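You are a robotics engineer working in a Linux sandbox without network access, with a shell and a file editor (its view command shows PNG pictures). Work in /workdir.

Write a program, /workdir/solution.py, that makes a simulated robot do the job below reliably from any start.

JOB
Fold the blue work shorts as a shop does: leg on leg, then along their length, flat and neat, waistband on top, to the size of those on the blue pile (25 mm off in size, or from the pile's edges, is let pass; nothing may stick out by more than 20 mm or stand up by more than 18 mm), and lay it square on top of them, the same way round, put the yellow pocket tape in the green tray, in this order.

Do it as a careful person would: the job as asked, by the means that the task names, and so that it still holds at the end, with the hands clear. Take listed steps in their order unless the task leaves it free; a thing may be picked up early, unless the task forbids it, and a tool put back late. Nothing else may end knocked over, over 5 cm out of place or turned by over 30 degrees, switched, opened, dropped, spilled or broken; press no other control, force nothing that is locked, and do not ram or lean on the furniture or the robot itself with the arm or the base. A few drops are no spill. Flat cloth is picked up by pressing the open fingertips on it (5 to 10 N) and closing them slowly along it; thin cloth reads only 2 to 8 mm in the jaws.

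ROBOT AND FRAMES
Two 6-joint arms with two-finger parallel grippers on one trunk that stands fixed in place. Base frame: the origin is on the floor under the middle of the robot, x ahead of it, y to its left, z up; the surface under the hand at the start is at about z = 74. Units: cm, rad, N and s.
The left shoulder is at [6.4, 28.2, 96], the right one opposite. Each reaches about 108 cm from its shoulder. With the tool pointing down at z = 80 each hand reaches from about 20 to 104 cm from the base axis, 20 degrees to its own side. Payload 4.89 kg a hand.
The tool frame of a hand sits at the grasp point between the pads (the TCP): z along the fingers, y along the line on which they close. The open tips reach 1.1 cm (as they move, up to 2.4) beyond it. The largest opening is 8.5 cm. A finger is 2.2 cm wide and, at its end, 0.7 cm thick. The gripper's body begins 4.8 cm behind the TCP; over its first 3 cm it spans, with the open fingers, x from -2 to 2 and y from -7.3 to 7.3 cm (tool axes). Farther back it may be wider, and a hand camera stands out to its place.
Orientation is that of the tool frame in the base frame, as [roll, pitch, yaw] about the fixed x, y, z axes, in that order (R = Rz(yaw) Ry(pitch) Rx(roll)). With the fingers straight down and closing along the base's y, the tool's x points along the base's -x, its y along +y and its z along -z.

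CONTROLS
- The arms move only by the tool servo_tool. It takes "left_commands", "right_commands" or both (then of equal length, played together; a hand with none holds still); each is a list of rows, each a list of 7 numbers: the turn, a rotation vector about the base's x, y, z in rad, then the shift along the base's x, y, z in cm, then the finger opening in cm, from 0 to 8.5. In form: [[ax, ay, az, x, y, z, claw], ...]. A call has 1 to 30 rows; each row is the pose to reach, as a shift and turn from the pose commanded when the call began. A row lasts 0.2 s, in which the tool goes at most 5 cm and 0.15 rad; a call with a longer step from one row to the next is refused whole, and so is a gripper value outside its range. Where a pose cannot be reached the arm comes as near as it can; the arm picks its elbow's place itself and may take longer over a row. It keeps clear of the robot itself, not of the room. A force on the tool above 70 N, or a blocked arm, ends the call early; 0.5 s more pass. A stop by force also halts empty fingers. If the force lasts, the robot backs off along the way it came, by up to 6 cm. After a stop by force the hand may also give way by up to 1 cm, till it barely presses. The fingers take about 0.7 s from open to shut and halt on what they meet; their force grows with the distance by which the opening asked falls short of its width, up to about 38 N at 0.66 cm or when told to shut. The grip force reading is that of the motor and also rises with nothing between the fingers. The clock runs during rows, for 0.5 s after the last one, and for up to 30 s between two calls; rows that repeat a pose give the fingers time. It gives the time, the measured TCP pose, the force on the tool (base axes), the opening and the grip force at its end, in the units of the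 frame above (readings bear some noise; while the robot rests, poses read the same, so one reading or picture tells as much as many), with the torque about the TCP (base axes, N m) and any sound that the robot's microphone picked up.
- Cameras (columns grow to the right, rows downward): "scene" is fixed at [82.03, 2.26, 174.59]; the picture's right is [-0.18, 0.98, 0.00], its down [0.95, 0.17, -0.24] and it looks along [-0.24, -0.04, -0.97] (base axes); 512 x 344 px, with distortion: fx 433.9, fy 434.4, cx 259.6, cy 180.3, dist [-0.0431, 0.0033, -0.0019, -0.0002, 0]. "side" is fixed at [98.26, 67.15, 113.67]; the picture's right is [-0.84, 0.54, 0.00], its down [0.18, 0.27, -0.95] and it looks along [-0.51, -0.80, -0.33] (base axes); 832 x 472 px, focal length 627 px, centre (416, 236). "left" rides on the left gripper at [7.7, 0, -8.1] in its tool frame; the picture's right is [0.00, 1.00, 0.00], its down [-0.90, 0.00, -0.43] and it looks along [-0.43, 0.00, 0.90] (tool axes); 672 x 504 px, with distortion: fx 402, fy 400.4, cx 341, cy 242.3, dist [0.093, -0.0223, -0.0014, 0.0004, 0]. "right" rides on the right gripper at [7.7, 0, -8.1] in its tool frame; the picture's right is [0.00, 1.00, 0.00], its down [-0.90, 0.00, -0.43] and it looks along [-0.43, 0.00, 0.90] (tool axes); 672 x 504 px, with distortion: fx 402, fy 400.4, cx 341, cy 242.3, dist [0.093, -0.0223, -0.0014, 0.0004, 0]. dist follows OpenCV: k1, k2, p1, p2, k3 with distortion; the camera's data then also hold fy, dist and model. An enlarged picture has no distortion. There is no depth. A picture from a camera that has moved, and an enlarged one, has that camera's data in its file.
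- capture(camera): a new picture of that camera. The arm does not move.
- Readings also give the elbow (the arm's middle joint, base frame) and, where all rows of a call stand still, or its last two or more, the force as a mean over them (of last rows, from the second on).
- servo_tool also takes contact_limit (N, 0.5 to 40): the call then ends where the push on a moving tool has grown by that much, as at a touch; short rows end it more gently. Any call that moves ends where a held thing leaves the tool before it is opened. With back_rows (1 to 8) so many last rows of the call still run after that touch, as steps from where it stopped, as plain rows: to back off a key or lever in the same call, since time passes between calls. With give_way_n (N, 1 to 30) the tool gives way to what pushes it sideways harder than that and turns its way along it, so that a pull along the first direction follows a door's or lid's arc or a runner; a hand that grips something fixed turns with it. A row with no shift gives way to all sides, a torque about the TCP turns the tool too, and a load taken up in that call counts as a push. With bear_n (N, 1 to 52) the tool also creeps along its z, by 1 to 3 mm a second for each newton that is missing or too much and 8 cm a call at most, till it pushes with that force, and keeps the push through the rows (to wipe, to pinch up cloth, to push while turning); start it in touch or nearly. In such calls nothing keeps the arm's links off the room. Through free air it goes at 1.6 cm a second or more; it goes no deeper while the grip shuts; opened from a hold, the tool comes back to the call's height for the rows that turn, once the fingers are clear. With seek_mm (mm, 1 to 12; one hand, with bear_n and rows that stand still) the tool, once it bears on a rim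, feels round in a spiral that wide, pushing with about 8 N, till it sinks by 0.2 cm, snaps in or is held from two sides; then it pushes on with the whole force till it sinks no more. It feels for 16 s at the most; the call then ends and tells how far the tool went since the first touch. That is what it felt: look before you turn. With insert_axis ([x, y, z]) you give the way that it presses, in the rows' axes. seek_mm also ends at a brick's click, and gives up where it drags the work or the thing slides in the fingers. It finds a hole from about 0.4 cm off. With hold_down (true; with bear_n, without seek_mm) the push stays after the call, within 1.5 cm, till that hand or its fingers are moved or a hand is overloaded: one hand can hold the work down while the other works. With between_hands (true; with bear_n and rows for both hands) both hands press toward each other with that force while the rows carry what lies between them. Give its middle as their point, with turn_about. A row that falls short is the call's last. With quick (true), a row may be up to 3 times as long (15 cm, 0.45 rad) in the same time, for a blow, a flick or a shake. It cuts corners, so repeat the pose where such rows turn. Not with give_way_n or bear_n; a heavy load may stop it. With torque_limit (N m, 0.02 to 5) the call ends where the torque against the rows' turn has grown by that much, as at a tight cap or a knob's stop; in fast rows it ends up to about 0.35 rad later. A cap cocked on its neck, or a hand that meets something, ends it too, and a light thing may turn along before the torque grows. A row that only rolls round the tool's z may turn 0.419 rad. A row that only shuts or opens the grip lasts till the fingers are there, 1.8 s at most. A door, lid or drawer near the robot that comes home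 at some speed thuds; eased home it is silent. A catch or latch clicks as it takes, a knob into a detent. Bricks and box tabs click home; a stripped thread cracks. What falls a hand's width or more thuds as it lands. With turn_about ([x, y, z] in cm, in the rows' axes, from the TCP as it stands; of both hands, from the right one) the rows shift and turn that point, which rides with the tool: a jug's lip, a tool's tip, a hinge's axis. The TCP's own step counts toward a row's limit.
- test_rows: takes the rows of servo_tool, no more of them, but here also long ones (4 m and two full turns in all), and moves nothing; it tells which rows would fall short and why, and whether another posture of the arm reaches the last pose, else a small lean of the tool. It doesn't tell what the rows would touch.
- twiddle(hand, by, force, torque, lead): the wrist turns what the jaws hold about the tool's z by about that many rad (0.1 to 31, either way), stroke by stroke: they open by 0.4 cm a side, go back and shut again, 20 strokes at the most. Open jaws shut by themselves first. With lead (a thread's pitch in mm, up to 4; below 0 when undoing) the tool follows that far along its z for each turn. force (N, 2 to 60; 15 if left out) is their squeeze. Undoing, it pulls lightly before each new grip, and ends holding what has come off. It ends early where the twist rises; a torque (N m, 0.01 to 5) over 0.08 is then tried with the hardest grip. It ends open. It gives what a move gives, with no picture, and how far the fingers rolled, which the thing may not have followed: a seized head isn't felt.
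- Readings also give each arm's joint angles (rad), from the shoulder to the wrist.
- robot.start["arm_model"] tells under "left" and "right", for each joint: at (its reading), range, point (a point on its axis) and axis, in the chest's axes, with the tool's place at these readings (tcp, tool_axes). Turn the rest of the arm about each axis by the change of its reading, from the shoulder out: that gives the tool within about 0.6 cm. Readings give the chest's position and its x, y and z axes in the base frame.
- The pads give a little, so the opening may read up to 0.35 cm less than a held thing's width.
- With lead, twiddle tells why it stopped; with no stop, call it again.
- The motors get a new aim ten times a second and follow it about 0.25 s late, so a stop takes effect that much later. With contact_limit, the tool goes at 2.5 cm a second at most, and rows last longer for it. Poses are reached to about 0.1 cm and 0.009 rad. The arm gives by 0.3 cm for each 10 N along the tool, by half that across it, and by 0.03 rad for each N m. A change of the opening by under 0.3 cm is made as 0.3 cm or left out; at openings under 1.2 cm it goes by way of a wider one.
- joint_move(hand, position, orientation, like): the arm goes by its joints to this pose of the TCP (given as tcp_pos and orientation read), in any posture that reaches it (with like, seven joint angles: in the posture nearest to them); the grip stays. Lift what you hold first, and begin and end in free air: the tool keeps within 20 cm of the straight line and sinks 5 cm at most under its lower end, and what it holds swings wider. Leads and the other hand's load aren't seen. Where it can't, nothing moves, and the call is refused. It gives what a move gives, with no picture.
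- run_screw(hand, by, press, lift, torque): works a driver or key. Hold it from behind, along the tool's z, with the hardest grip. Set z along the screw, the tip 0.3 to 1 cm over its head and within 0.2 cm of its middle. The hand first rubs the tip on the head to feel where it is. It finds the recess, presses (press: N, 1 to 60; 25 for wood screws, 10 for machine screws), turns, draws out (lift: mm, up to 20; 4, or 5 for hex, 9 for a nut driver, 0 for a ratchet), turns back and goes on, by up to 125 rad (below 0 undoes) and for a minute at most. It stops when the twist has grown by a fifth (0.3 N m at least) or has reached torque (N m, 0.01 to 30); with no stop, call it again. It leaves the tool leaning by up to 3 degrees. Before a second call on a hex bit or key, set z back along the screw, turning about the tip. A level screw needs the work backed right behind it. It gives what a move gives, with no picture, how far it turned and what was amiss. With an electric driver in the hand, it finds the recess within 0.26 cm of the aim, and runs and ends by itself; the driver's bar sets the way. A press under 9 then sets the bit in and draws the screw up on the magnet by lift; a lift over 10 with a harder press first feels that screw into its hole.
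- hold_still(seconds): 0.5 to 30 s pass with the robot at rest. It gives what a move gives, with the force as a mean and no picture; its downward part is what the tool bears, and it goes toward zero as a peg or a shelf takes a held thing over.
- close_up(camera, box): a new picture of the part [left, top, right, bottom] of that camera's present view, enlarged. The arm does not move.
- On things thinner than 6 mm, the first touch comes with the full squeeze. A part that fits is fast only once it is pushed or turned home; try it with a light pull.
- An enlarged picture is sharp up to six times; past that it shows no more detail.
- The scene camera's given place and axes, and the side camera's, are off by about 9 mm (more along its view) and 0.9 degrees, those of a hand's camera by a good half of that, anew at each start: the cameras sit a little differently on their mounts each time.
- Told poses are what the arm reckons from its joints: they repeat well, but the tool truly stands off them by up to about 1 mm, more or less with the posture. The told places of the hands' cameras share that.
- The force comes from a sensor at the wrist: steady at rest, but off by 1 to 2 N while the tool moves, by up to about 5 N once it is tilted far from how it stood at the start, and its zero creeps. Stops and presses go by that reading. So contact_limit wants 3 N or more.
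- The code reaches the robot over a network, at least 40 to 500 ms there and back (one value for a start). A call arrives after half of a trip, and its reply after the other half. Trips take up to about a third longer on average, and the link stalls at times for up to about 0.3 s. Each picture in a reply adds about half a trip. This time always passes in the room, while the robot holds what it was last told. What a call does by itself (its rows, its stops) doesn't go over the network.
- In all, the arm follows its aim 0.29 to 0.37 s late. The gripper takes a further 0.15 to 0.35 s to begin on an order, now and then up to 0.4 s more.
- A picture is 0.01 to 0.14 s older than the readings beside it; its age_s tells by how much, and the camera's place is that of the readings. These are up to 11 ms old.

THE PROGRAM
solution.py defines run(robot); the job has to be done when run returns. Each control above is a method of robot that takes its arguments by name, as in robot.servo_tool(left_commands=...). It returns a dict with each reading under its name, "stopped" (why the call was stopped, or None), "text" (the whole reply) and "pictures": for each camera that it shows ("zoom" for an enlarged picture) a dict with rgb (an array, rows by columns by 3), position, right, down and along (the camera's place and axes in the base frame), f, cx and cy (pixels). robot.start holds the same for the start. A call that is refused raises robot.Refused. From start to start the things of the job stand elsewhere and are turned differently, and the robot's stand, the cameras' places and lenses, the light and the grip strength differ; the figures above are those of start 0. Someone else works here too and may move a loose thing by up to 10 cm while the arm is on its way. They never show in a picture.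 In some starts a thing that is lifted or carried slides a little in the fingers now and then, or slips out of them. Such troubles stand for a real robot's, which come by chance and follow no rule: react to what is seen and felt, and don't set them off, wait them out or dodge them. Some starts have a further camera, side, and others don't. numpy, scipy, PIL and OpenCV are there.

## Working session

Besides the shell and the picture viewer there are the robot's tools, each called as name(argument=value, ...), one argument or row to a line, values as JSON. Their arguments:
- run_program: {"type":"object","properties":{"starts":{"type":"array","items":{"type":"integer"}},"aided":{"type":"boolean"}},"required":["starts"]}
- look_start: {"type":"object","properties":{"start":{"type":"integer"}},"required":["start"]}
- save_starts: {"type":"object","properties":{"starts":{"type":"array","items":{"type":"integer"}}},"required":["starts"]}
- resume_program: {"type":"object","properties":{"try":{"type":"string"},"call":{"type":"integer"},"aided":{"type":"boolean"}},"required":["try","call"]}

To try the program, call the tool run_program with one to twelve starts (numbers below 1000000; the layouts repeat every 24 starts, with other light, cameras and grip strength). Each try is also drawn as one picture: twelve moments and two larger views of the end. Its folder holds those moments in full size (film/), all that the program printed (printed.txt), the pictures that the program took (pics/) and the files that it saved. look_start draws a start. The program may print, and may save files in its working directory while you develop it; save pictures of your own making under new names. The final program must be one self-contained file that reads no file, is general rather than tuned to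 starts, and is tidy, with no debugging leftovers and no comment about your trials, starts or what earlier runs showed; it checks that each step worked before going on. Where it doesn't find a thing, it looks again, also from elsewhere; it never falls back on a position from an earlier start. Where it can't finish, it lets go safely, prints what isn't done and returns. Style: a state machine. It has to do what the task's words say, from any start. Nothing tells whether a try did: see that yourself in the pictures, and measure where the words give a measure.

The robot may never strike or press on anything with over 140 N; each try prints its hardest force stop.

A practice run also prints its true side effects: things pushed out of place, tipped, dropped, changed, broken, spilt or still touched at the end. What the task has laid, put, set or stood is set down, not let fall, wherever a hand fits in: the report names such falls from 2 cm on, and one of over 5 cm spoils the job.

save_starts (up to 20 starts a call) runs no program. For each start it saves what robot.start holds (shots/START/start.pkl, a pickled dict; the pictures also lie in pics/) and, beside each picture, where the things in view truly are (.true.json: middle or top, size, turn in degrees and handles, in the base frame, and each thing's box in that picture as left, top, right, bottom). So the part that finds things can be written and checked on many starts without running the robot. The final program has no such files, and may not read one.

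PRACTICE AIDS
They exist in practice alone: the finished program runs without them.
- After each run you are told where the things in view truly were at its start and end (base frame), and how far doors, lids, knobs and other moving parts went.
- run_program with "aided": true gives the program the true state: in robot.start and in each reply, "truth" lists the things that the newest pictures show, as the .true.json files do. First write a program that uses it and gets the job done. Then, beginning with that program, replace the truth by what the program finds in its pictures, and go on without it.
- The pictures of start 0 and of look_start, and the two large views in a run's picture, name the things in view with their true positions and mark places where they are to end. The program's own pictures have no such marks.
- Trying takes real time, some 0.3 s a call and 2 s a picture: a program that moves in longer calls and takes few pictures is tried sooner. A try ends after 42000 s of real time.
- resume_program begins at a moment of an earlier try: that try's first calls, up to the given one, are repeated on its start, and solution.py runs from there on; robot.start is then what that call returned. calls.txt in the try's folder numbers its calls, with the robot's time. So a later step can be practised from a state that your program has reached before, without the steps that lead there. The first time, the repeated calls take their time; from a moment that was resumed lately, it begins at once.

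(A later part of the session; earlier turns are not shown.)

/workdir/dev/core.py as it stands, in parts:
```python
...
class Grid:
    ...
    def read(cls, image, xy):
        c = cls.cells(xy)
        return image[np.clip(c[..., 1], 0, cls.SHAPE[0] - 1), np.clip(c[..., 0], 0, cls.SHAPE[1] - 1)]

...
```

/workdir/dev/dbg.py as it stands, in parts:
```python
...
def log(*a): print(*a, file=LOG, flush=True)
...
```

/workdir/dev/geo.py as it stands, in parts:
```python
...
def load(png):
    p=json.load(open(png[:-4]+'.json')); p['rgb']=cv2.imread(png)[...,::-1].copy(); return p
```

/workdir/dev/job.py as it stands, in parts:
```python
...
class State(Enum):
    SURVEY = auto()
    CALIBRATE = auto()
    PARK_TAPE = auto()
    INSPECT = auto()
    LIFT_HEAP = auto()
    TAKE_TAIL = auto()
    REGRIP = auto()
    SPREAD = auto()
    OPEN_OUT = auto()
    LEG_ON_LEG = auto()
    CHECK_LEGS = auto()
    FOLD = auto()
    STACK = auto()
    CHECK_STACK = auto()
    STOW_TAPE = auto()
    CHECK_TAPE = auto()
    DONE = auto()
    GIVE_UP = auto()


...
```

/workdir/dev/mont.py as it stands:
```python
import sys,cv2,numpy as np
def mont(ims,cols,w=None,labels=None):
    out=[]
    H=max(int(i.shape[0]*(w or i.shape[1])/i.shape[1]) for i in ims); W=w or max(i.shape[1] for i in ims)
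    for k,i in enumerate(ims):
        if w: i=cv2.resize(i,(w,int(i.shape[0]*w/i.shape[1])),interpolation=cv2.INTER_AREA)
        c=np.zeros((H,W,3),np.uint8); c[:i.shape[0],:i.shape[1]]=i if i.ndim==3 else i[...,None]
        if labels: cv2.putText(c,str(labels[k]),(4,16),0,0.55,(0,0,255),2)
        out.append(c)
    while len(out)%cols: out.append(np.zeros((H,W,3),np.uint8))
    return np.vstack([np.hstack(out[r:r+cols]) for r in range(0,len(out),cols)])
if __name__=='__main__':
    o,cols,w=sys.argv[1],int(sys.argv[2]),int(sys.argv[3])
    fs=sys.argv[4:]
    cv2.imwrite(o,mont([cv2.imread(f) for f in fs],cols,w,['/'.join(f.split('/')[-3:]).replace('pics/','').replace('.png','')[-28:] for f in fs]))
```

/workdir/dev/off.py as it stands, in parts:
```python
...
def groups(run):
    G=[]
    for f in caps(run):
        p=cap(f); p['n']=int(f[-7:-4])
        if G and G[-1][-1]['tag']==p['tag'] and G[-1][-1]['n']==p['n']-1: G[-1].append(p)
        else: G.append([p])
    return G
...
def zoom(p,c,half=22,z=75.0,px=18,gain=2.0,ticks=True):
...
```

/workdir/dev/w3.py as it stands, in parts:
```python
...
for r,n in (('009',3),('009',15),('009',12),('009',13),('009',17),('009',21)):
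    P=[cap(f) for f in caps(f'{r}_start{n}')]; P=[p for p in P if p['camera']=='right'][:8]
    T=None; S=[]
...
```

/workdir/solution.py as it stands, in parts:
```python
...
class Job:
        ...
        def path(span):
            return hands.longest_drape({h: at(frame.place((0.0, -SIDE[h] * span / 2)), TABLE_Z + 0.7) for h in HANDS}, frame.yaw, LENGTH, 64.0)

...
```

View /tmp/a.png

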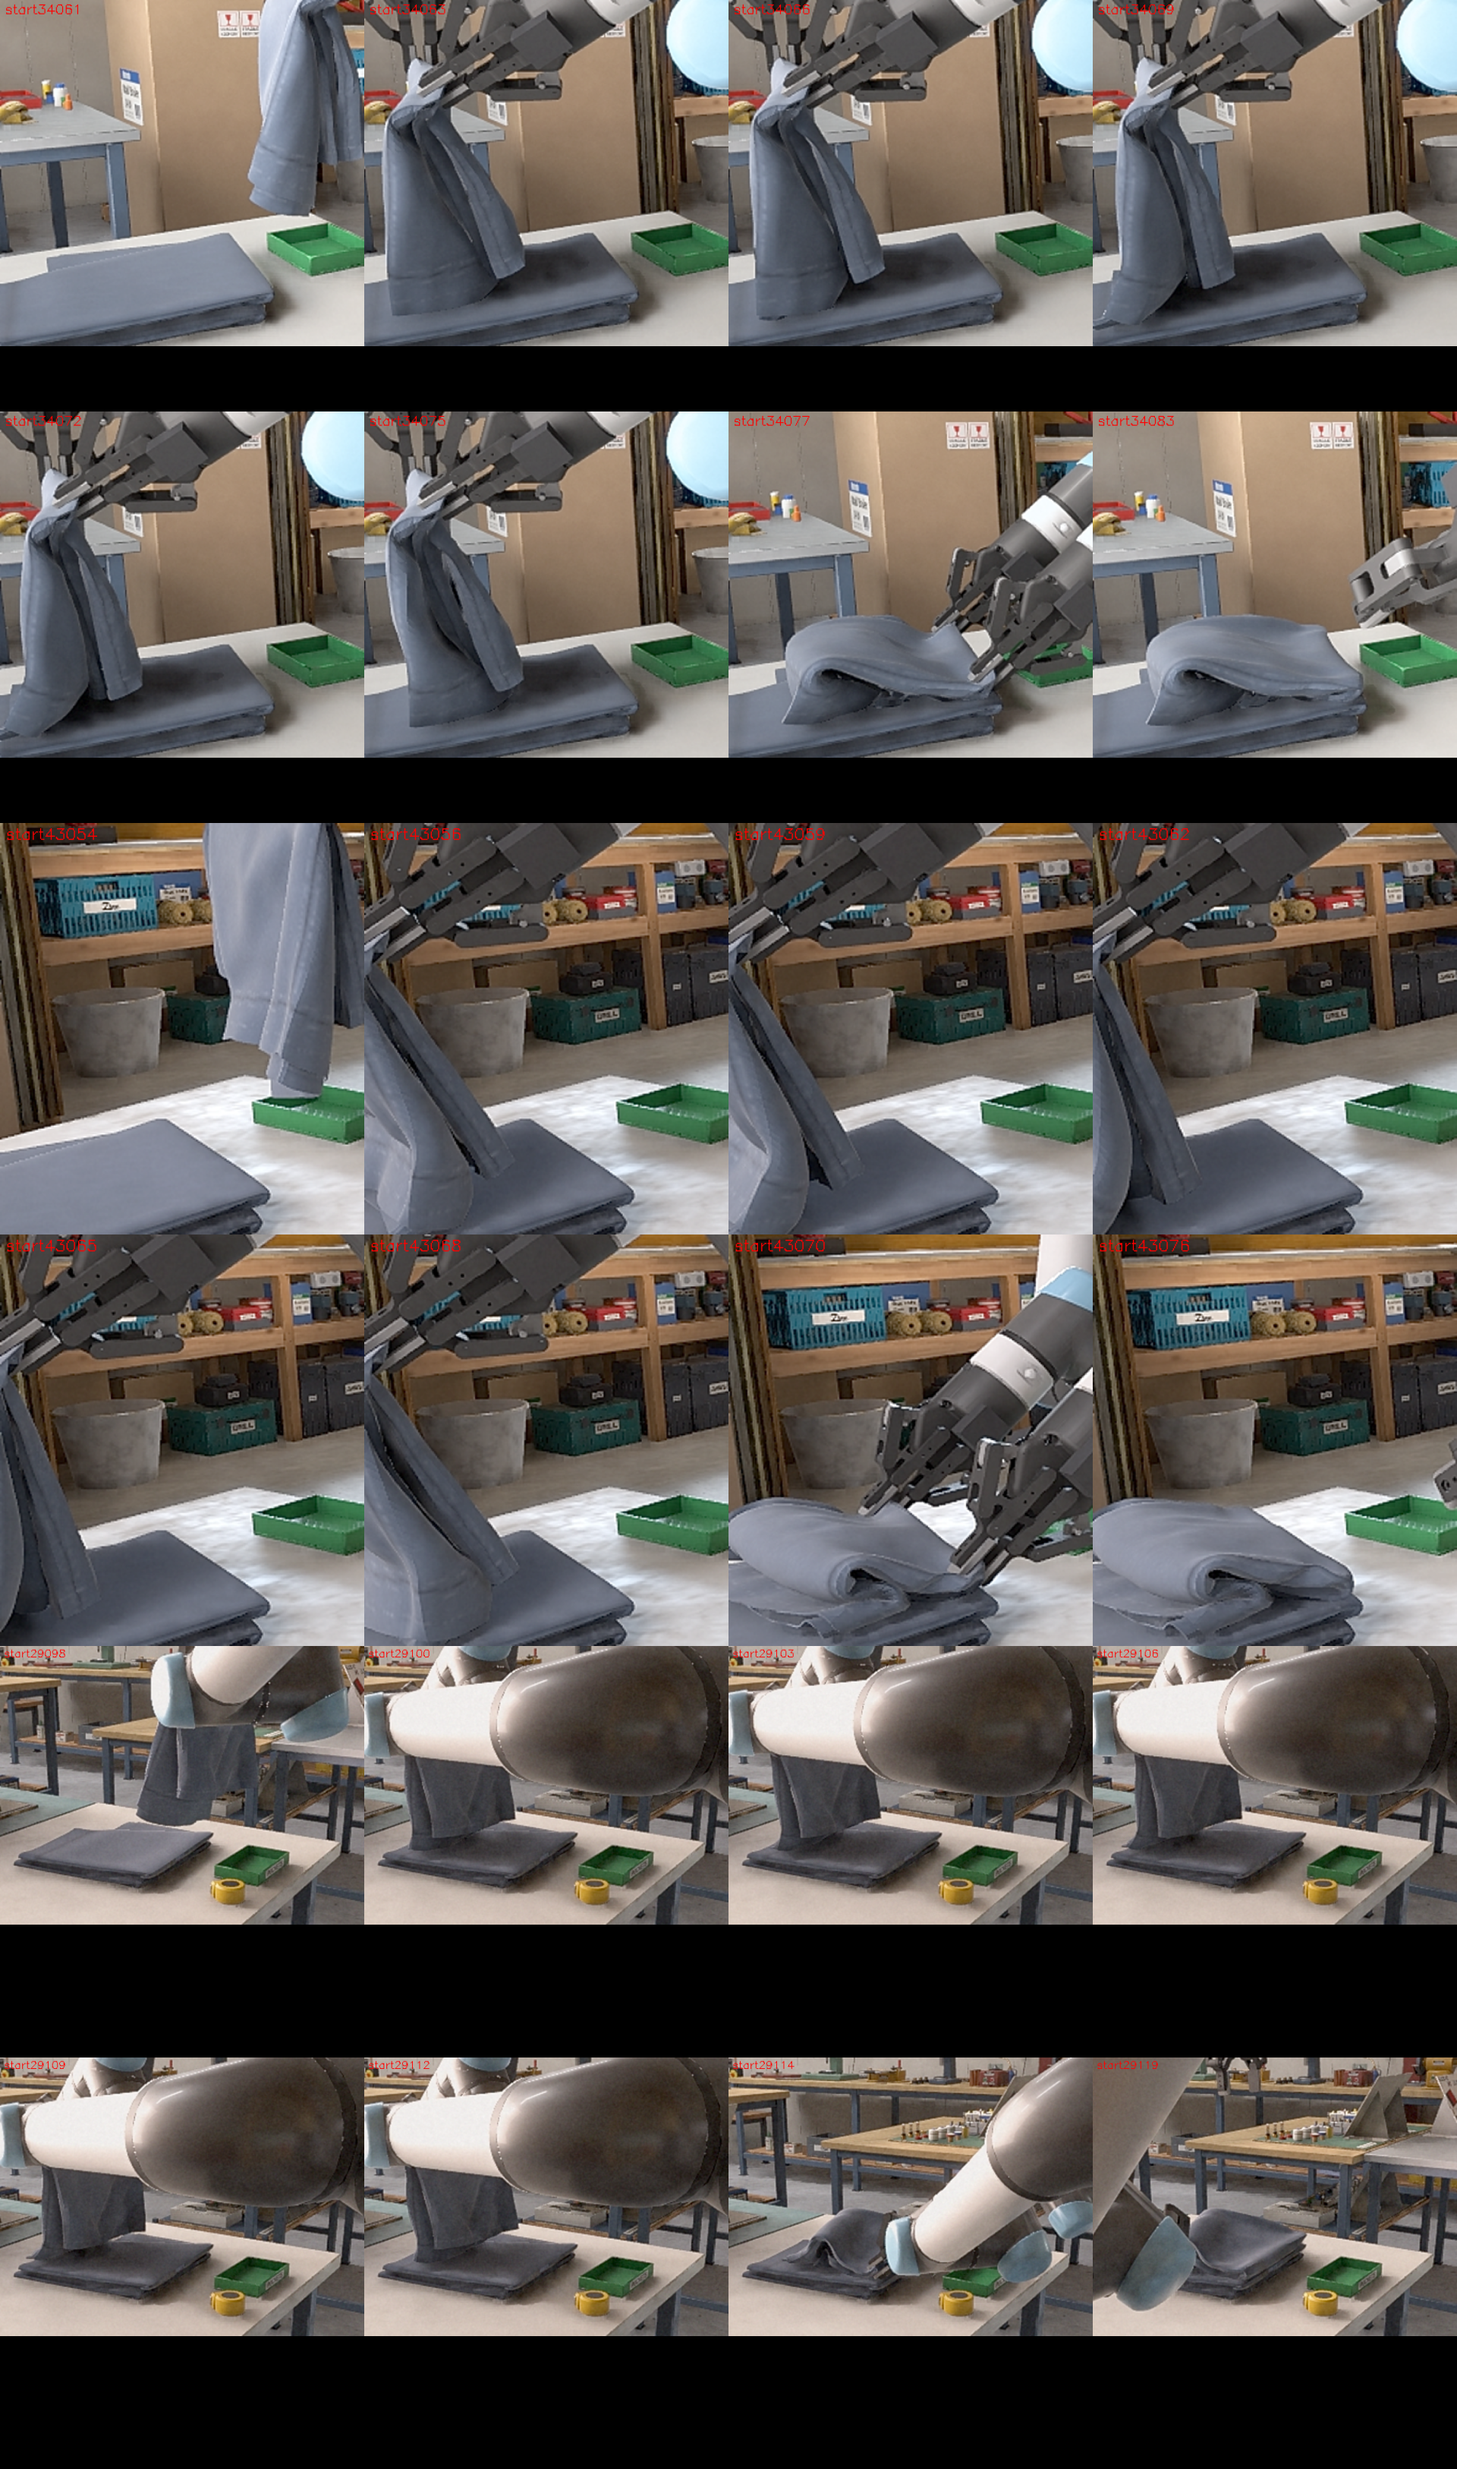

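```bash
cd /workdir/dev; ls ../runs | tr '\n' ' '; grep -n "def " skills.py | head -60; sed -n '/def spread/,/^def [a-z_]*(/p' skills.py | head -60; cat e6.py | head -120
```

```text
002_start1 004_start3 005_start15 005_start3 005_start9 006_start0 006_start1 006_start11 006_start17 006_start2 006_start22 006_start23 006_start5 006_start6 006_start7 006_start8 006_start9 007_start12 007_start13 007_start15 007_start16 007_start19 007_start3 008_start13 008_start15 008_start3 009_start12 009_start13 009_start15 009_start17 009_start21 009_start3 010_start25 010_start29 010_start34 010_start36 010_start43 010_start47 011_start25 011_start29 011_start34 011_start36 011_start43 011_start47 17:    def __init__(self, robot):
25:    def above(self, hand, pose, height):
34:    def travel(self, goals, move=None):
40:    def aside(self, hand):
43:    def run_move(self, move, **options):
50:    def look(self, goals, move=None):
54:    def look_over(self, centre, move=None, distance=62.0):
57:    def views(self, pics, height):
60:    def find_shorts(self, pics):
69:    def things(self, tape=True):
75:    def survey_table(self):
87:    def tape_pose(self, hand, xy, yaw, z):
93:    def take_tape(self, hand, yaw):
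106:    def parking_place(self):
118:    def carry_tape(self, hand, target, yaw):
133:    def pinch_options(self, hand, xy, yaw, slack=0, height=0.0, opening=PINCH_OPENING, spread=(0,)):
148:    def pinch_at(self, *where, **manner):
151:    def pinch_pair(self, places, yaw, **manner):
160:    def pinch(self, pinches, move=None, lift=7.0, ease=0.0):
172:    def note_twist(self, pinches):
176:    def tips(self):
179:    def span(self):
182:    def holds(self, hand):
185:    def check_holds(self):
189:    def let_go(self, move, hands, opening=5.5):
194:    def held_at(self, hand, tip, yaw, tilt=0.0, towards=None, lean=np.eye(3)):
200:    def pair(self, tips, tilt=0.0, towards=None):
215:    def lift(self, move, height, step=4.5):
220:    def abreast(self, frame, ahead, span, height):
223:    def carry(self, move, goals, step=5.0):
239:    def drape_path(self, ends, drag, depth, run, tilt=0.0, towards=None, hover=2.0):
249:    def longest_drape(self, ends, drag, depth, run, **manner):
257:    def follow(self, move, path):
262:    def best_frame(self, yaws, lies, sweeps, reaches, liking):
281:    def plan_lay(self, span, width, depth):
300:    def farthest(self, frame, span, height, most):
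303:    def tighten(self, most):
311:    def lay(self, frame, span, height):
def run(robot):
    w = Worker(robot); b = w.body; rng = np.random.default_rng(int(robot.start['left_tcp_pos'][0] * 100)); out = []
    home = {h: Pose(np.array([55.0, 32.0 * w.arm[h].side, 125.0]), DOWN, 0.0) for h in HANDS}
    b.move().to(home, step=10.0).play()
    while len(out) < 70:
        mid = np.array([rng.uniform(50, 90), rng.uniform(-25, 35), rng.uniform(84, 112)]); line = rng.uniform(-20, 150); incl = rng.choice([0, 0, 30]); span = rng.uniform(17, 26)
        half = at(direction(line) * np.cos(np.radians(incl)), np.sin(np.radians(incl))) * span / 2
        w.twist = {'left': rng.choice([0.0, 180.0]), 'right': rng.choice([0.0, 180.0])}
        p = w.pair({'left': mid + half, 'right': mid - half})
        if not p or not -8 < b.gap(p) < 3: continue
        out_dir = at(unit(unit(direction(line)) + (0, 0.6)), 0.0)
        pre = {h: Pose(p[h].pos + w.arm[h].side * out_dir * 12, p[h].rot) for h in HANDS}
        rows = {h + '_commands': [[*Rotation.from_matrix(q[h].rot @ b.aim[h].rot.T).as_rotvec(), *(q[h].pos - b.aim[h].pos), 0.0] for q in (pre, p)] for h in HANDS}
        try: r = robot.test_rows(**{k: np.round(v, 4).tolist() for k, v in rows.items()})['text']
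        except robot.Refused as e: r = 'refused ' + str(e)
        out.append((p and {h: tuple(p[h]) for h in HANDS}, b.gap(p), r)); log('%.1f' % b.gap(p), mid, round(line), incl, r[:400].replace('\n', ' '))
    pickle.dump(out, open('gaps.pkl', 'wb'))
```

```bash
cd /workdir/dev; sed -n 298,335p skills.py; grep -n -A42 "^def run" ../runs/009_start17/solution.py | cut -c1-260 | head -70;  sed -n '/#26/,/#40/p' ../runs/009_start17/log.txt | cut -c1-200; cat > /tmp/t.py <<'E'
import sys; sys.path.insert(0,'/workdir/dev')
from off import *
L=pickle.load(open('/workdir/dev/lays.pkl','rb')); print(type(L),len(L)); x=L[0] if isinstance(L,list) else list(L.items())[0]; print([type(y) for y in x], [str(y)[:60] for y in x])
E
python3 /tmp/t.py
```

```text
        return Frame(best[2:], best[1])

    def farthest(self, frame, span, height, most):
        return next((ahead for ahead in np.arange(most, -20.0, -1.0) if self.pair(self.abreast(frame, ahead + 2.0, span, height))), 0.0)

    def tighten(self, most):
        """Draws the hands apart till the cloth is taut; returns the span."""
        tips = self.tips()
        half = unit(tips["left"] - tips["right"]) * (most - self.span()) / 2
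        self.body.move().to({h: Pose(self.body.pos(h) + self.arm[h].side * half) for h in HANDS}, step=1.0).play(contact_limit=4.0)
        self.check_holds()
        return self.span()

    def lay(self, frame, span, height):
        """Swings the hanging cloth out and draws it back onto the table."""
        far = self.farthest(frame, span, height, height + 5.0)
        move = self.body.move().to(self.pair(self.abreast(frame, far, span, height), 25.0), step=7.5)
        move.to(self.pair(self.abreast(frame, 3.0, span, 3.1)), step=5.5)
        return move.to(self.pair(self.abreast(frame, 0.0, span, 0.7)), rows=2)
1057:def run(robot):
1058-    spy = Spy(robot); e = E(spy); e.spy = spy
1059-    try: e.go()
1060-    except Exception: log(traceback.format_exc()); print(traceback.format_exc()[-600:]); e.snap('scene', 'side', 'left', 'right')
  #26 rows 18 wall 1241 t 67.7  L [ 35.5  25.7 125.1] F[-0.7 -0.5 -1.6] o0.31 R [ 40.    0.3 125.1] F[-0.4  0.1 -2.4] o0.24
       own [[37.3, 35.1, 78.4], [44.2, 0.2, 120.1], [43.5, -0.8, 120.9], [38.0, 26.4, 123.6]] neck [43.4, 9.3, 117.9] top 124.2 open 0.19
  #27 rows 8 wall 1265 t 69.2 stopped in row 3 (left hand): the force on the tool changed by as much L [ 35.4  26.7 125.1] F[ 0.1 -1.7 -1.7] o0.31 R [ 40.2  -0.7 125.1] F[-0.6  0.9 -1.5] o0.24
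       own [[32.0, 33.7, 77.7], [44.3, -1.3, 120.0], [43.5, -2.4, 120.7], [37.9, 27.4, 123.3]] neck [42.8, 9.5, 118.9] top 124.1 open 0.18
span 27.85959693837212
  #28 capture side stretchW
== lay3
  #29 rows 30 wall 1372 t 76.9  L [ 69.4  33.  120.5] F[ 0.2  0.2 -0.1] o8.52 R [ 64.   -1.  120.1] F[ 0.3 -0.7 -0.2] o8.52
       own [[44.1, 44.1, 69.9], [90.9, 6.2, 74.2], [90.1, 2.5, 74.2], [88.8, 36.7, 75.1]] neck [89.4, 18.9, 74.3] top 79.9 open 0.64
  #30 rows 1 wall 1377 t 78.8  L [ 69.4  33.  120.4] F[0.5 0.1 0.6] o8.52 R [ 63.8  -1.1 120.3] F[-0.4 -0.2  0. ] o8.52
       own [[44.1, 44.1, 69.9], [90.9, 6.2, 74.2], [90.1, 2.5, 74.2], [88.8, 36.7, 75.1]] neck [89.4, 18.9, 74.3] top 79.9 open 0.64
  #31 capture left lay3
  #32 capture right lay3
  #33 capture side lay3
seats [(array([89.1, 19.6]), np.float64(6.222629045050576), (26.5, np.float32(0.975))), (array([89.1, 19.6]), np.float64(4.674612942486964), (27.0, np.float32(0.87692136)))]
waist 1.1614367 (np.float32(0.7361997), np.float32(1.0)) [89.4 19.4]
rise 26.75 cb 0.2281530736223905
== pinchCK
gap 0.6637956285957287 {'left': (0.0, 5), 'right': (10.0, 5)}
  #34 rows 8 wall 1397 t 81.6  L [86.5 19.1 76.8] F[-0.6 -0.1  0.6] o4.51 R [64.7 17.2 76.8] F[ 0.3 -0.6  1.4] o4.51
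       own [[44.0, 44.1, 69.9], [90.9, 6.2, 74.2], [90.1, 2.6, 74.3], [88.8, 36.7, 75.1]] neck [89.4, 18.9, 74.3] top 79.8 open 0.64
  #35 rows 11 wall 1642 t 90.9  L [86.6 19.1 76.8] F[-0.3 -0.9  7. ] o0.79 R [64.8 17.3 76.9] F[1.1 2.3 6.8] o1.03
       own [[44.1, 43.9, 70.1], [90.9, 6.9, 74.2], [89.9, 3.2, 74.7], [89.3, 35.7, 75.1]] neck [89.3, 19.3, 76.1] top 79.5 open 0.63
None
time: 90.9
left_tcp_pos: [86.57, 19.1, 76.83]
left_orientation: [-3.136, -0.002, -3.053]
left_wrist_force: [-0.3, -0.9, 7.0]
left_mean force: [-0.57, -0.37, 7.01]
left_wrist_torque: [-0.07, -0.01, -0.02]
left_opening: 0.79
left_finger_force: 10.7
left_joint angles: [0.115, 1.052, 0.0, 0.939, 1.991, 1.566, 0.202]
left_elbow: [42.6, 37.1, 116.99]
right_tcp_pos: [64.82, 17.31, 76.92]
right_orientation: [3.138, 0.173, -3.049]
right_wrist_force: [1.1, 2.3, 6.8]
right_mean force: [0.8, 1.25, 6.97]
right_wrist_torque: [-0.04, 0.07, -0.02]
right_opening: 1.03
right_finger_force: 24.7
right_joint angles: [0.654, 0.993, 0.0, 1.114, 2.255, 1.66, 0.555]
right_elbow: [33.82, -19.81, 119.19]
left joints a
  #36 capture left pinchCK
  #37 capture right pinchCK
span 21.706189926148873 {'left': np.float64(0.8145212946896079), 'right': np.float64(0.8145212946896025)}
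lay4 [93. 40.] 10.0 4.159563421100011
run 38.0 gaps [2, 1, 1, 1, 1, 2, 2, 2, 2, 2, 2, -1, 3, 2, -1, 4, 4]
== hangCK
  #38 rows 23 wall 1772 t 97.4  L [ 71.2  -8.  124.3] F[-0.1  0.6 -2.5] o0.65 R [ 53.8  -0.9 112.5] F[ 2.   2.1 -1.5] o0.96
       own [[55.9, 3.9, 74.9], [57.3, -5.1, 77.2], [81.9, -13.8, 109.9], [83.9, -9.8, 110.0]] neck [73.9, -9.0, 124.6] top 124.6 open 0.13
  #39 capture side hangCK
  #40 capture scene hangCK
<class 'list'> 83
[<class 'str'>, <class 'list'>, <class 'tuple'>, <class 'tuple'>] ['009 3 heap', "[{'position': array([ 62.2,   4.1, 124.4]), 'right': array([", '(np.float64(-0.6365814208984375), array([78.7, -5.4]), array', '(array([ 70.5, -17.9]), np.float64(0.19065505667950333))']
```

```bash
cd /workdir/dev; sed -n '1,/== pinchW/p' ../runs/009_start13/log.txt | grep -v -E "capture" | cut -c1-200 | sed -n '12,60p'; grep -n -A36 "def go" ../runs/009_start17/solution.py | cut -c1-240; cat > /tmp/t.py <<'E'
import sys; sys.path.insert(0,'/workdir/dev')
from off import *
L=pickle.load(open('/workdir/dev/lays.pkl','rb')); print([x[0] for x in L])
ims=[]
for x in L:
    if x[0].split()[-1] in ('lay1','lay2') :
        im=zoom(x[1],(76,8),(34,48),74.7,4,2.5); cv2.putText(im,x[0],(30,im.shape[0]-8),0,0.5,(0,0,255),1); ims.append(im)
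cv2.imwrite('/tmp/a.png',mont(ims,5,384))
E
python3 /tmp/t.py
```

```text
  #9 rows 4 wall 28 t 8.3  L [54.1 14.1 79.5] F[ 0.2 -0.4  0.7] o8.52
       own [[81.6, 12.3, 74.1], [87.8, -4.2, 74.1], [80.5, 5.1, 76.1], [83.1, 7.0, 76.8]] neck [83.0, 12.3, 76.4] top 82.0 open 0.21
  #10 rows 4 wall 33 t 10.2  L [54.  14.  76.5] F[-0.5 -0.2  0.3] o8.52
       own [[81.6, 12.3, 74.1], [87.8, -4.2, 74.1], [80.5, 5.1, 76.1], [83.1, 7.0, 76.8]] neck [83.0, 12.3, 76.4] top 82.0 open 0.21
  #11 rows 1 wall 37 t 11.9  L [54.  14.  76.5] F[-0.2 -0.4  0.7] o4.75
       own [[81.6, 12.3, 74.1], [87.8, -4.2, 74.1], [80.5, 5.1, 76.1], [83.1, 7.0, 76.8]] neck [83.0, 12.3, 76.4] top 82.0 open 0.21
== heap
  #12 rows 26 wall 53 t 17.9  L [ 72.    6.5 115.9] F[-0.5 -0.4  0.3] o8.52 R [ 44. -46. 116.] F[-0.5 -0.6  0.7] o8.52
       own [[81.6, 12.3, 74.1], [87.8, -4.2, 74.1], [80.5, 5.1, 76.1], [83.1, 7.0, 76.8]] neck [83.0, 12.3, 76.4] top 82.0 open 0.21
== pinch1
  #15 rows 19 wall 353 t 28.4  L [68.7  3.8 83.4] F[ 0.6  0.  -1.4] o0.60
       own [[79.9, 11.8, 74.1], [87.8, -4.2, 74.1], [80.1, 4.9, 76.4], [82.3, 6.7, 76.8]] neck [81.6, 12.1, 76.3] top 82.9 open 0.2
[65.8  3.5] [1.  0.1] ok True
lay2 [53. 16.] -0.24416285753250122
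== tail
  #16 rows 30 wall 551 t 36.0  L [ 69.1  40.8 101. ] F[ 0.  -0.2 -1. ] o0.48 R [ 66.4   4.6 112.5] F[-0.5 -0.4 -0.1] o8.52
       own [[66.8, 45.2, 84.1], [62.3, 20.4, 74.1], [70.0, 12.3, 74.2], [71.6, 15.4, 74.8]] neck [73.1, 8.2, 74.4] top 100.7 open 0.28
  #17 rows 1 wall 600 t 37.8  L [ 69.  41. 101.] F[-0.2 -0.3 -0.5] o0.48 R [ 66.6   4.7 112.4] F[-0.6 -0.4  0.9] o8.52
       own [[66.8, 45.0, 84.0], [62.3, 20.4, 74.1], [70.0, 12.3, 74.2], [71.6, 15.4, 74.8]] neck [73.1, 8.2, 74.4] top 100.6 open 0.28
== pinch2
  #19 rows 21 wall 793 t 44.8  R [65.5  9.5 83.3] F[-0.6  0.7 -0.4] o0.36
       own [[66.8, 45.2, 84.0], [62.3, 20.4, 74.1], [69.9, 12.2, 74.2], [71.3, 15.3, 74.7]] neck [73.0, 8.0, 74.4] top 100.6 open 0.27
[66.   6.5] [-0.1  1. ] ok True
time: 44.8
left_tcp_pos: [69.06, 41.01, 100.97]
left_orientation: [-3.14, 0.002, 3.136]
left_wrist_force: [0.3, 0.0, -0.9]
left_wrist_torque: [-0.05, 0.03, 0.01]
left_opening: 0.48
left_finger_force: 22.4
left_joint angles: [-0.199, 0.333, 0.0, 1.52, 1.855, 1.567, -0.204]
left_elbow: [19.79, 44.12, 136.22]
right_tcp_pos: [65.54, 9.5, 83.29]
right_orientation: [3.14, 0.0, -1.433]
right_wrist_force: [-0.6, 0.7, -0.4]
right_wrist_torque: [-0.05, -0.12, 0.0]
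right_opening: 0.36
right_finger_force: 23.1
right_joint angles: [0.541, 0.853, 0.0, 1.148, 2.0, 1.569, -1.168]
right_elbow: [33.11, -24.89, 123.9]
right joints allow a turn about the tool's z of: [4.189, -1.745]
chest position: [0.03, 0.01, 96.02]
chest axes: [[1.0, 0.0, -0.0001], [0.0, 1.0, 0.0], [0.0001, 0.0, 1.0]]
== stretch2
  #20 rows 7 wall 837 t 46.9  L [ 74.9  34.  115.9] F[-0.8  0.5 -0.7] o0.48 R [ 74.8  -2.6 116. ] F[ 0.   0.1 -0.8] o0.36
       own [[77.4, 41.5, 100.3], [72.7, -6.5, 94.4], [77.9, -8.4, 93.0], [74.4, 19.4, 74.1]] neck [75.9, 4.1, 82.9] top 115.4 open 0.15
  #21 rows 17 wall 885 t 49.5 stopped in row 5 (left hand): the force on the tool changed by as much L [ 75.   37.6 116. ] F[-0.6 -1.9  0.1] o0.48 R [ 74.8  -6.4 116. ] F[-0.6  2.6 -0.8] o0.36
       own [[77.6, 44.4, 100.0], [71.0, -5.2, 93.4], [76.6, -7.8, 92.2], [74.5, 18.7, 76.7]] neck [74.7, 6.0, 85.1] top 115.4 open 0.14
span 43.70411942431221
947:    def go(s):
948-        b = s.body; k = s.spy.shorts()['centre'][0]
949-        wgrip, theta, press, ftilt, kmopen = VARIANTS.get(round(k, 1), getattr(s.spy.r, 'variant', None) or VARIANTS[76.5]); theta, ftilt, kmopen = float(theta), float(ftilt), float(kmopen)
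950-        log(wgrip, theta, press, ftilt, kmopen); print(wgrip, theta, press, ftilt, kmopen)
951-        s.tag('survey'); s.find_shorts(s.survey_table()); log('pile', s.pile.origin, s.pile.yaw, 'tray', s.tray, 'tape', s.tape)
952-        s.tag('tape'); spot = s.parking_place(); yaw = s.table.yaw; log('spot', spot)
953-        s.take_tape('left', yaw)
954-        m = s.carry_tape('left', spot, yaw).to({'left': s.tape_pose('left', spot, yaw, s.TAPE_Z + 0.05)}, rows=2).wait(1)
955-        m.shift(['left'], 0.1 * UP, grip=7.0).wait(3); s.tape = spot
956-        s.tag('heap'); mask = s.find_shorts(s.look({'left': b.viewpoint('left', Grid.XY[s.shorts].mean(0) - (2, 0), 52.0), 'right': s.aside('right')}, m)[:1])
957-        tip, inw, _ = min(corners(mask, 5.0), key=lambda c: c[2] + 3 * c[0] @ s.table.inward)
958-        p = s.pinch_at('left', tip + 3.0 * inw, heading(inw), 45)
959-        s.tag('pinch1'); ok = s.pinch({'left': p}); log(tip, inw, 'ok', ok)
960-        F = s.plan_lay(56.0, 48.0, 38.0); log('lay2', F.origin, F.yaw)
961-        m = b.move().to({'left': s.held_at('left', at(p.pose.pos, 107.6), p.yaw)}, step=6.0)
962-        m.to({'left': s.held_at('left', at(F.place((16.0, 22.0)), TABLE_Z + 61.8), p.yaw)}, step=6.0).wait(2)
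963-        s.tag('tail'); end = F.place((16.0, -25.0))
964-        m.to({'left': s.held_at('left', at(end, TABLE_Z + 24.6), F.yaw)}, step=5.0)
965-        pic, = s.look({'right': b.viewpoint('right', F.place((16.0, 10.0)), 48.0)}, m)
966-        mask = s.find_shorts([pic]); line = Grid.outline(mask); line = line[(line - end) @ F.b > 8.0]
967-        tip = line[np.argmax(np.linalg.norm(line - end, axis=1))]; inw = inward_at(mask, tip)
968-        for depth in (3.0, 5.0):
969-            p = s.pinch_at('right', tip + depth * inw, heading(inw), 45)
970-            s.tag('pinch2'); ok = s.pinch({'right': p}); log(tip, inw, 'ok', ok); log(b.state['text'][:900])
971-            if ok: break
972-        s.twist = {'left': -90.0, 'right': p.yaw - F.yaw - 90.0}
973-        for attempt in range(4):
974-            s.tag('stretch2'); H = 39.8 if not attempt else 46.0
975-            s.run_move(b.move().to(s.pair(s.abreast(F, s.farthest(F, 68.0, H, H + 5.0) - 22.0, min(s.span(), 56.0), H), 25.0), step=6.0))
976-            span = s.tighten(70.0); log('span', span)
977-            s.tag('lay2'); m = s.let_go(s.lay(F, span - 1.5, H), HANDS); held = [m.end(h).tip[:2] for h in HANDS]
978-            mask = s.see(s.look_over(F.place((14.0, 0.0)), m)); r = find_waist(s.V, mask); log('waist', r[0], r[2:])
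979-            if r[0] > 1.2: break
980-            own = s.own(); cs = corners(mask, 3.0); ws = [min(cs, key=lambda c: dist(c[0], w[:2])) for w in own[2:]]; log('ws', ws)
981-            if max(dist(c[0], w[:2]) for c, w in zip(ws, own[2:])) < 3.5 and dist(ws[0][0], ws[1][0]) > 19:
982-                ws.sort(key=lambda c: -c[0][1]); r = (1, (*ws, Frame((ws[0][0] + ws[1][0]) / 2, heading(ws[0][0] - ws[1][0]) - 90.0))); log('W by truth'); break
983-            if attempt == 3: return
['009 3 heap', '009 3 tail', '009 3 lay2', '009 3 lay2', '009 3 lay2', '009 3 lay2', '009 15 heap', '009 15 tail', '009 15 lay2', '009 15 lay3', '009 15 lay4', '009 15 release', '009 15 pat', '009 12 heap', '009 12 tail', '009 12 lay2', '009 12 lay3', '009 12 lay4', '009 12 release', '009 12 pull', '009 12 pat', '009 13 heap', '009 13 tail', '009 13 lay2', '009 13 lay3', '009 13 lay4', '009 13 release', '009 13 release', '009 13 pat', '009 17 heap', '009 17 tail', '009 17 lay2', '009 17 lay3', '009 17 lay4', '009 17 release', '009 17 pat', '009 21 heap', '009 21 tail', '009 21 lay2', '009 21 lay2', '009 21 lay2', '009 21 lay2', '007 3 heap', '007 3 tail', '007 3 lay2', '007 3 lay3', '007 3 double', '007 3 hang', '007 3 trial', '007 3 topile', '007 3 legs', '007 3 fold', '007 13 heap', '007 13 tail', '007 13 lay2', '007 13 lay3x', '007 15 heap', '007 15 tail', '007 15 lay2', '007 15 lay3', '007 15 double', '007 15 hang', '007 15 trial', '007 15 topile', '007 15 legs', '007 15 fold', '007 16 heap', '007 16 tail', '007 16 lay2', '007 16 tail', '007 16 lay2', '007 16 stretchW', '007 16 stretchW', '007 19 heap', '007 19 tail', '007 19 lay2', '007 19 lay3', '007 19 double', '007 19 hang', '007 19 trial', '007 19 topile', '007 19 legs', '007 19 fold']
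```

View /tmp/a.png

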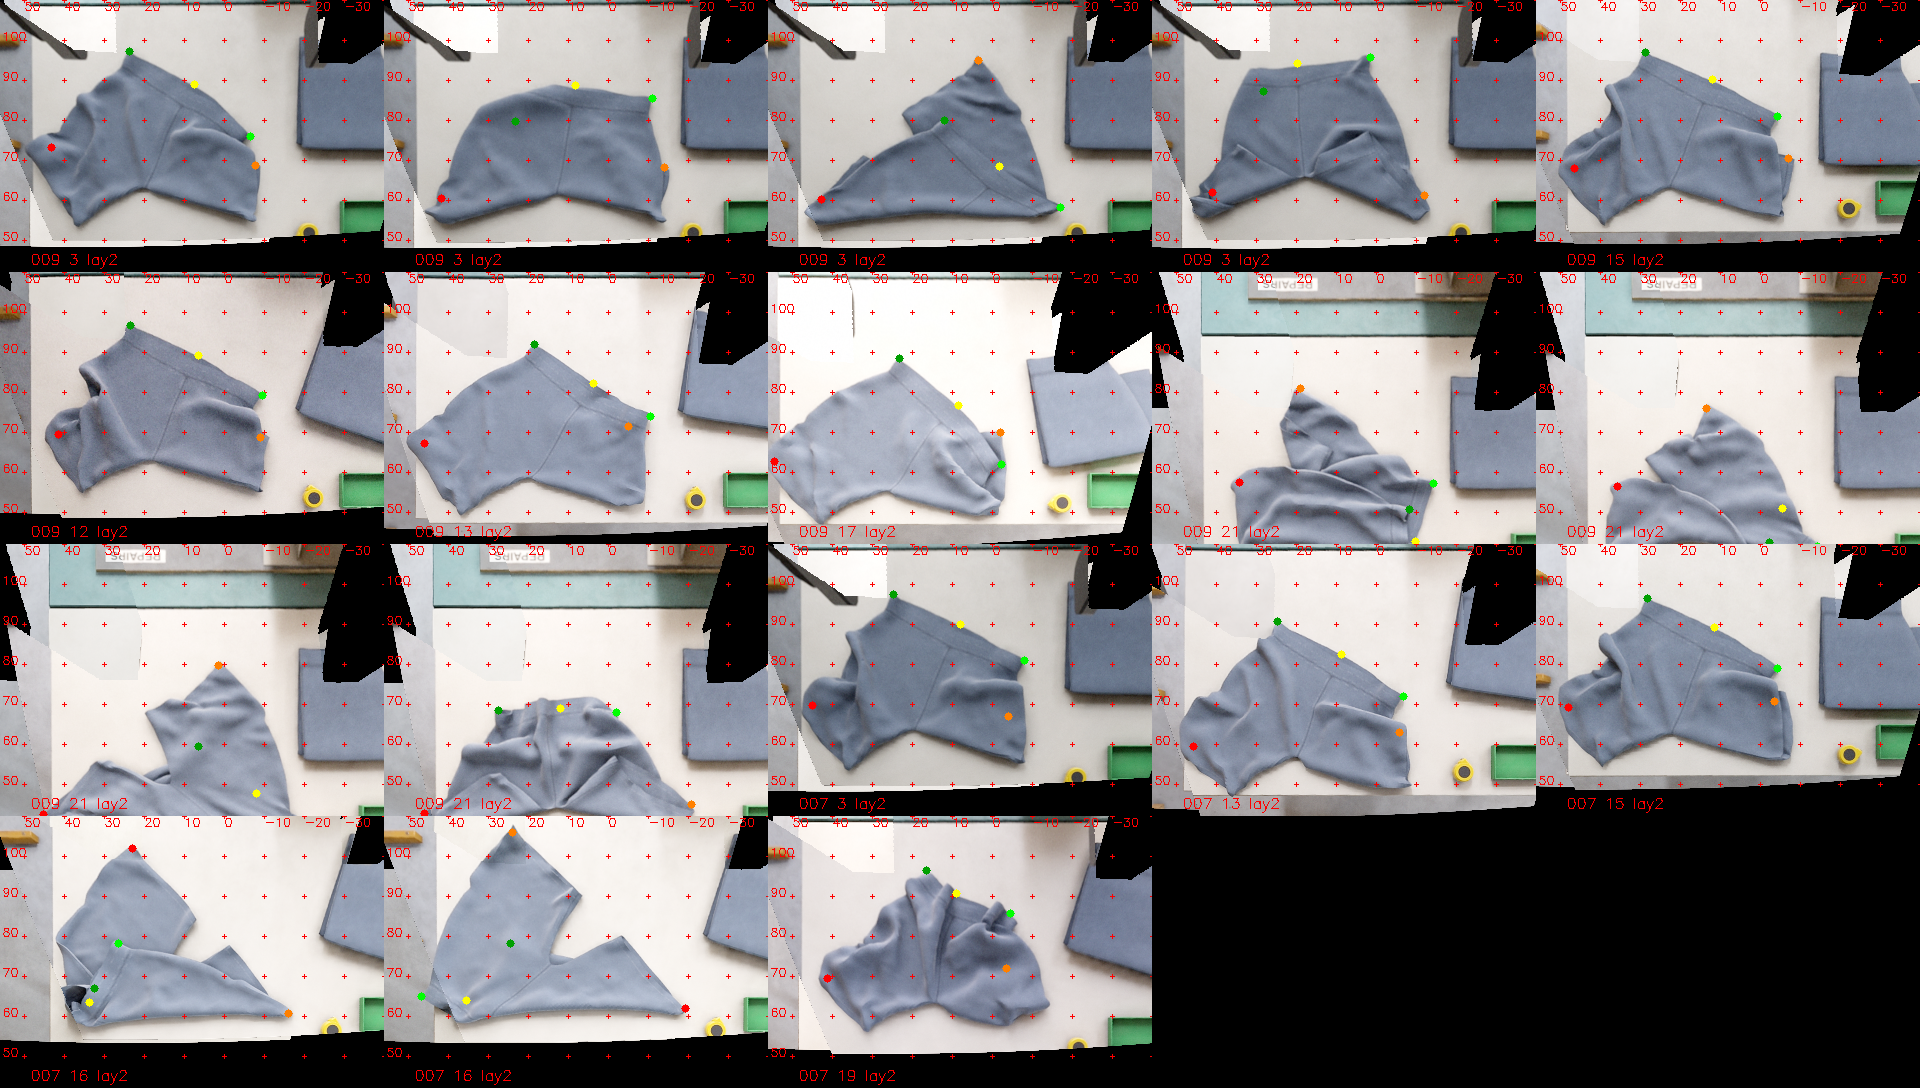

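```bash
cd /workdir/dev; cat > /tmp/t.py <<'E'
import sys; sys.path.insert(0,'/workdir/dev')
from off import *
L=pickle.load(open('/workdir/dev/lays.pkl','rb'))
ims=[]
def pinch_of(run,key):
    txt=open(f'/workdir/runs/{run}/log.txt').read(); txt=txt[txt.index(key):]
    for l in txt.split('\n'):
        m=re.search(r' R \[ *([-\d.]+) +([-\d.]+) +([-\d.]+) *\].*o([\d.]+)$',l)
        if m and float(m.group(4))<1.5: return np.array([float(m.group(1)),float(m.group(2))]),m.group(4)
def draw(p,name,pin):
    c=pin[0]+(4,8); im=zoom(p,c,(17,19),74.7,10,2.5); cv2.putText(im,name+' o'+pin[1],(30,im.shape[0]-8),0,0.5,(0,0,255),1)
    cv2.drawMarker(im,(int((c[1]+19-pin[0][1])*10),int((c[0]+17-pin[0][0])*10)),(255,0,255),1,14,2); ims.append(im)
seen=set()
for x in L:
    if x[0].split()[-1]=='tail' and x[0] not in seen:
        seen.add(x[0]); r,n,_=x[0].split(); draw(x[1][-1],x[0],pinch_of(f'{r}_start{n}','== tail'))
for n in (25,34,36,43,47,29):
    g=[g for g in groups(f'011_start{n}') if g[0]['tag']=='TAKE_TAIL'][0]; draw(g[0],f'011 {n}',pinch_of(f'011_start{n}','== TAKE_TAIL'))
cv2.imwrite('/tmp/a.png',mont(ims,5,380))
E
python3 /tmp/t.py
```

```text
(no output)
```

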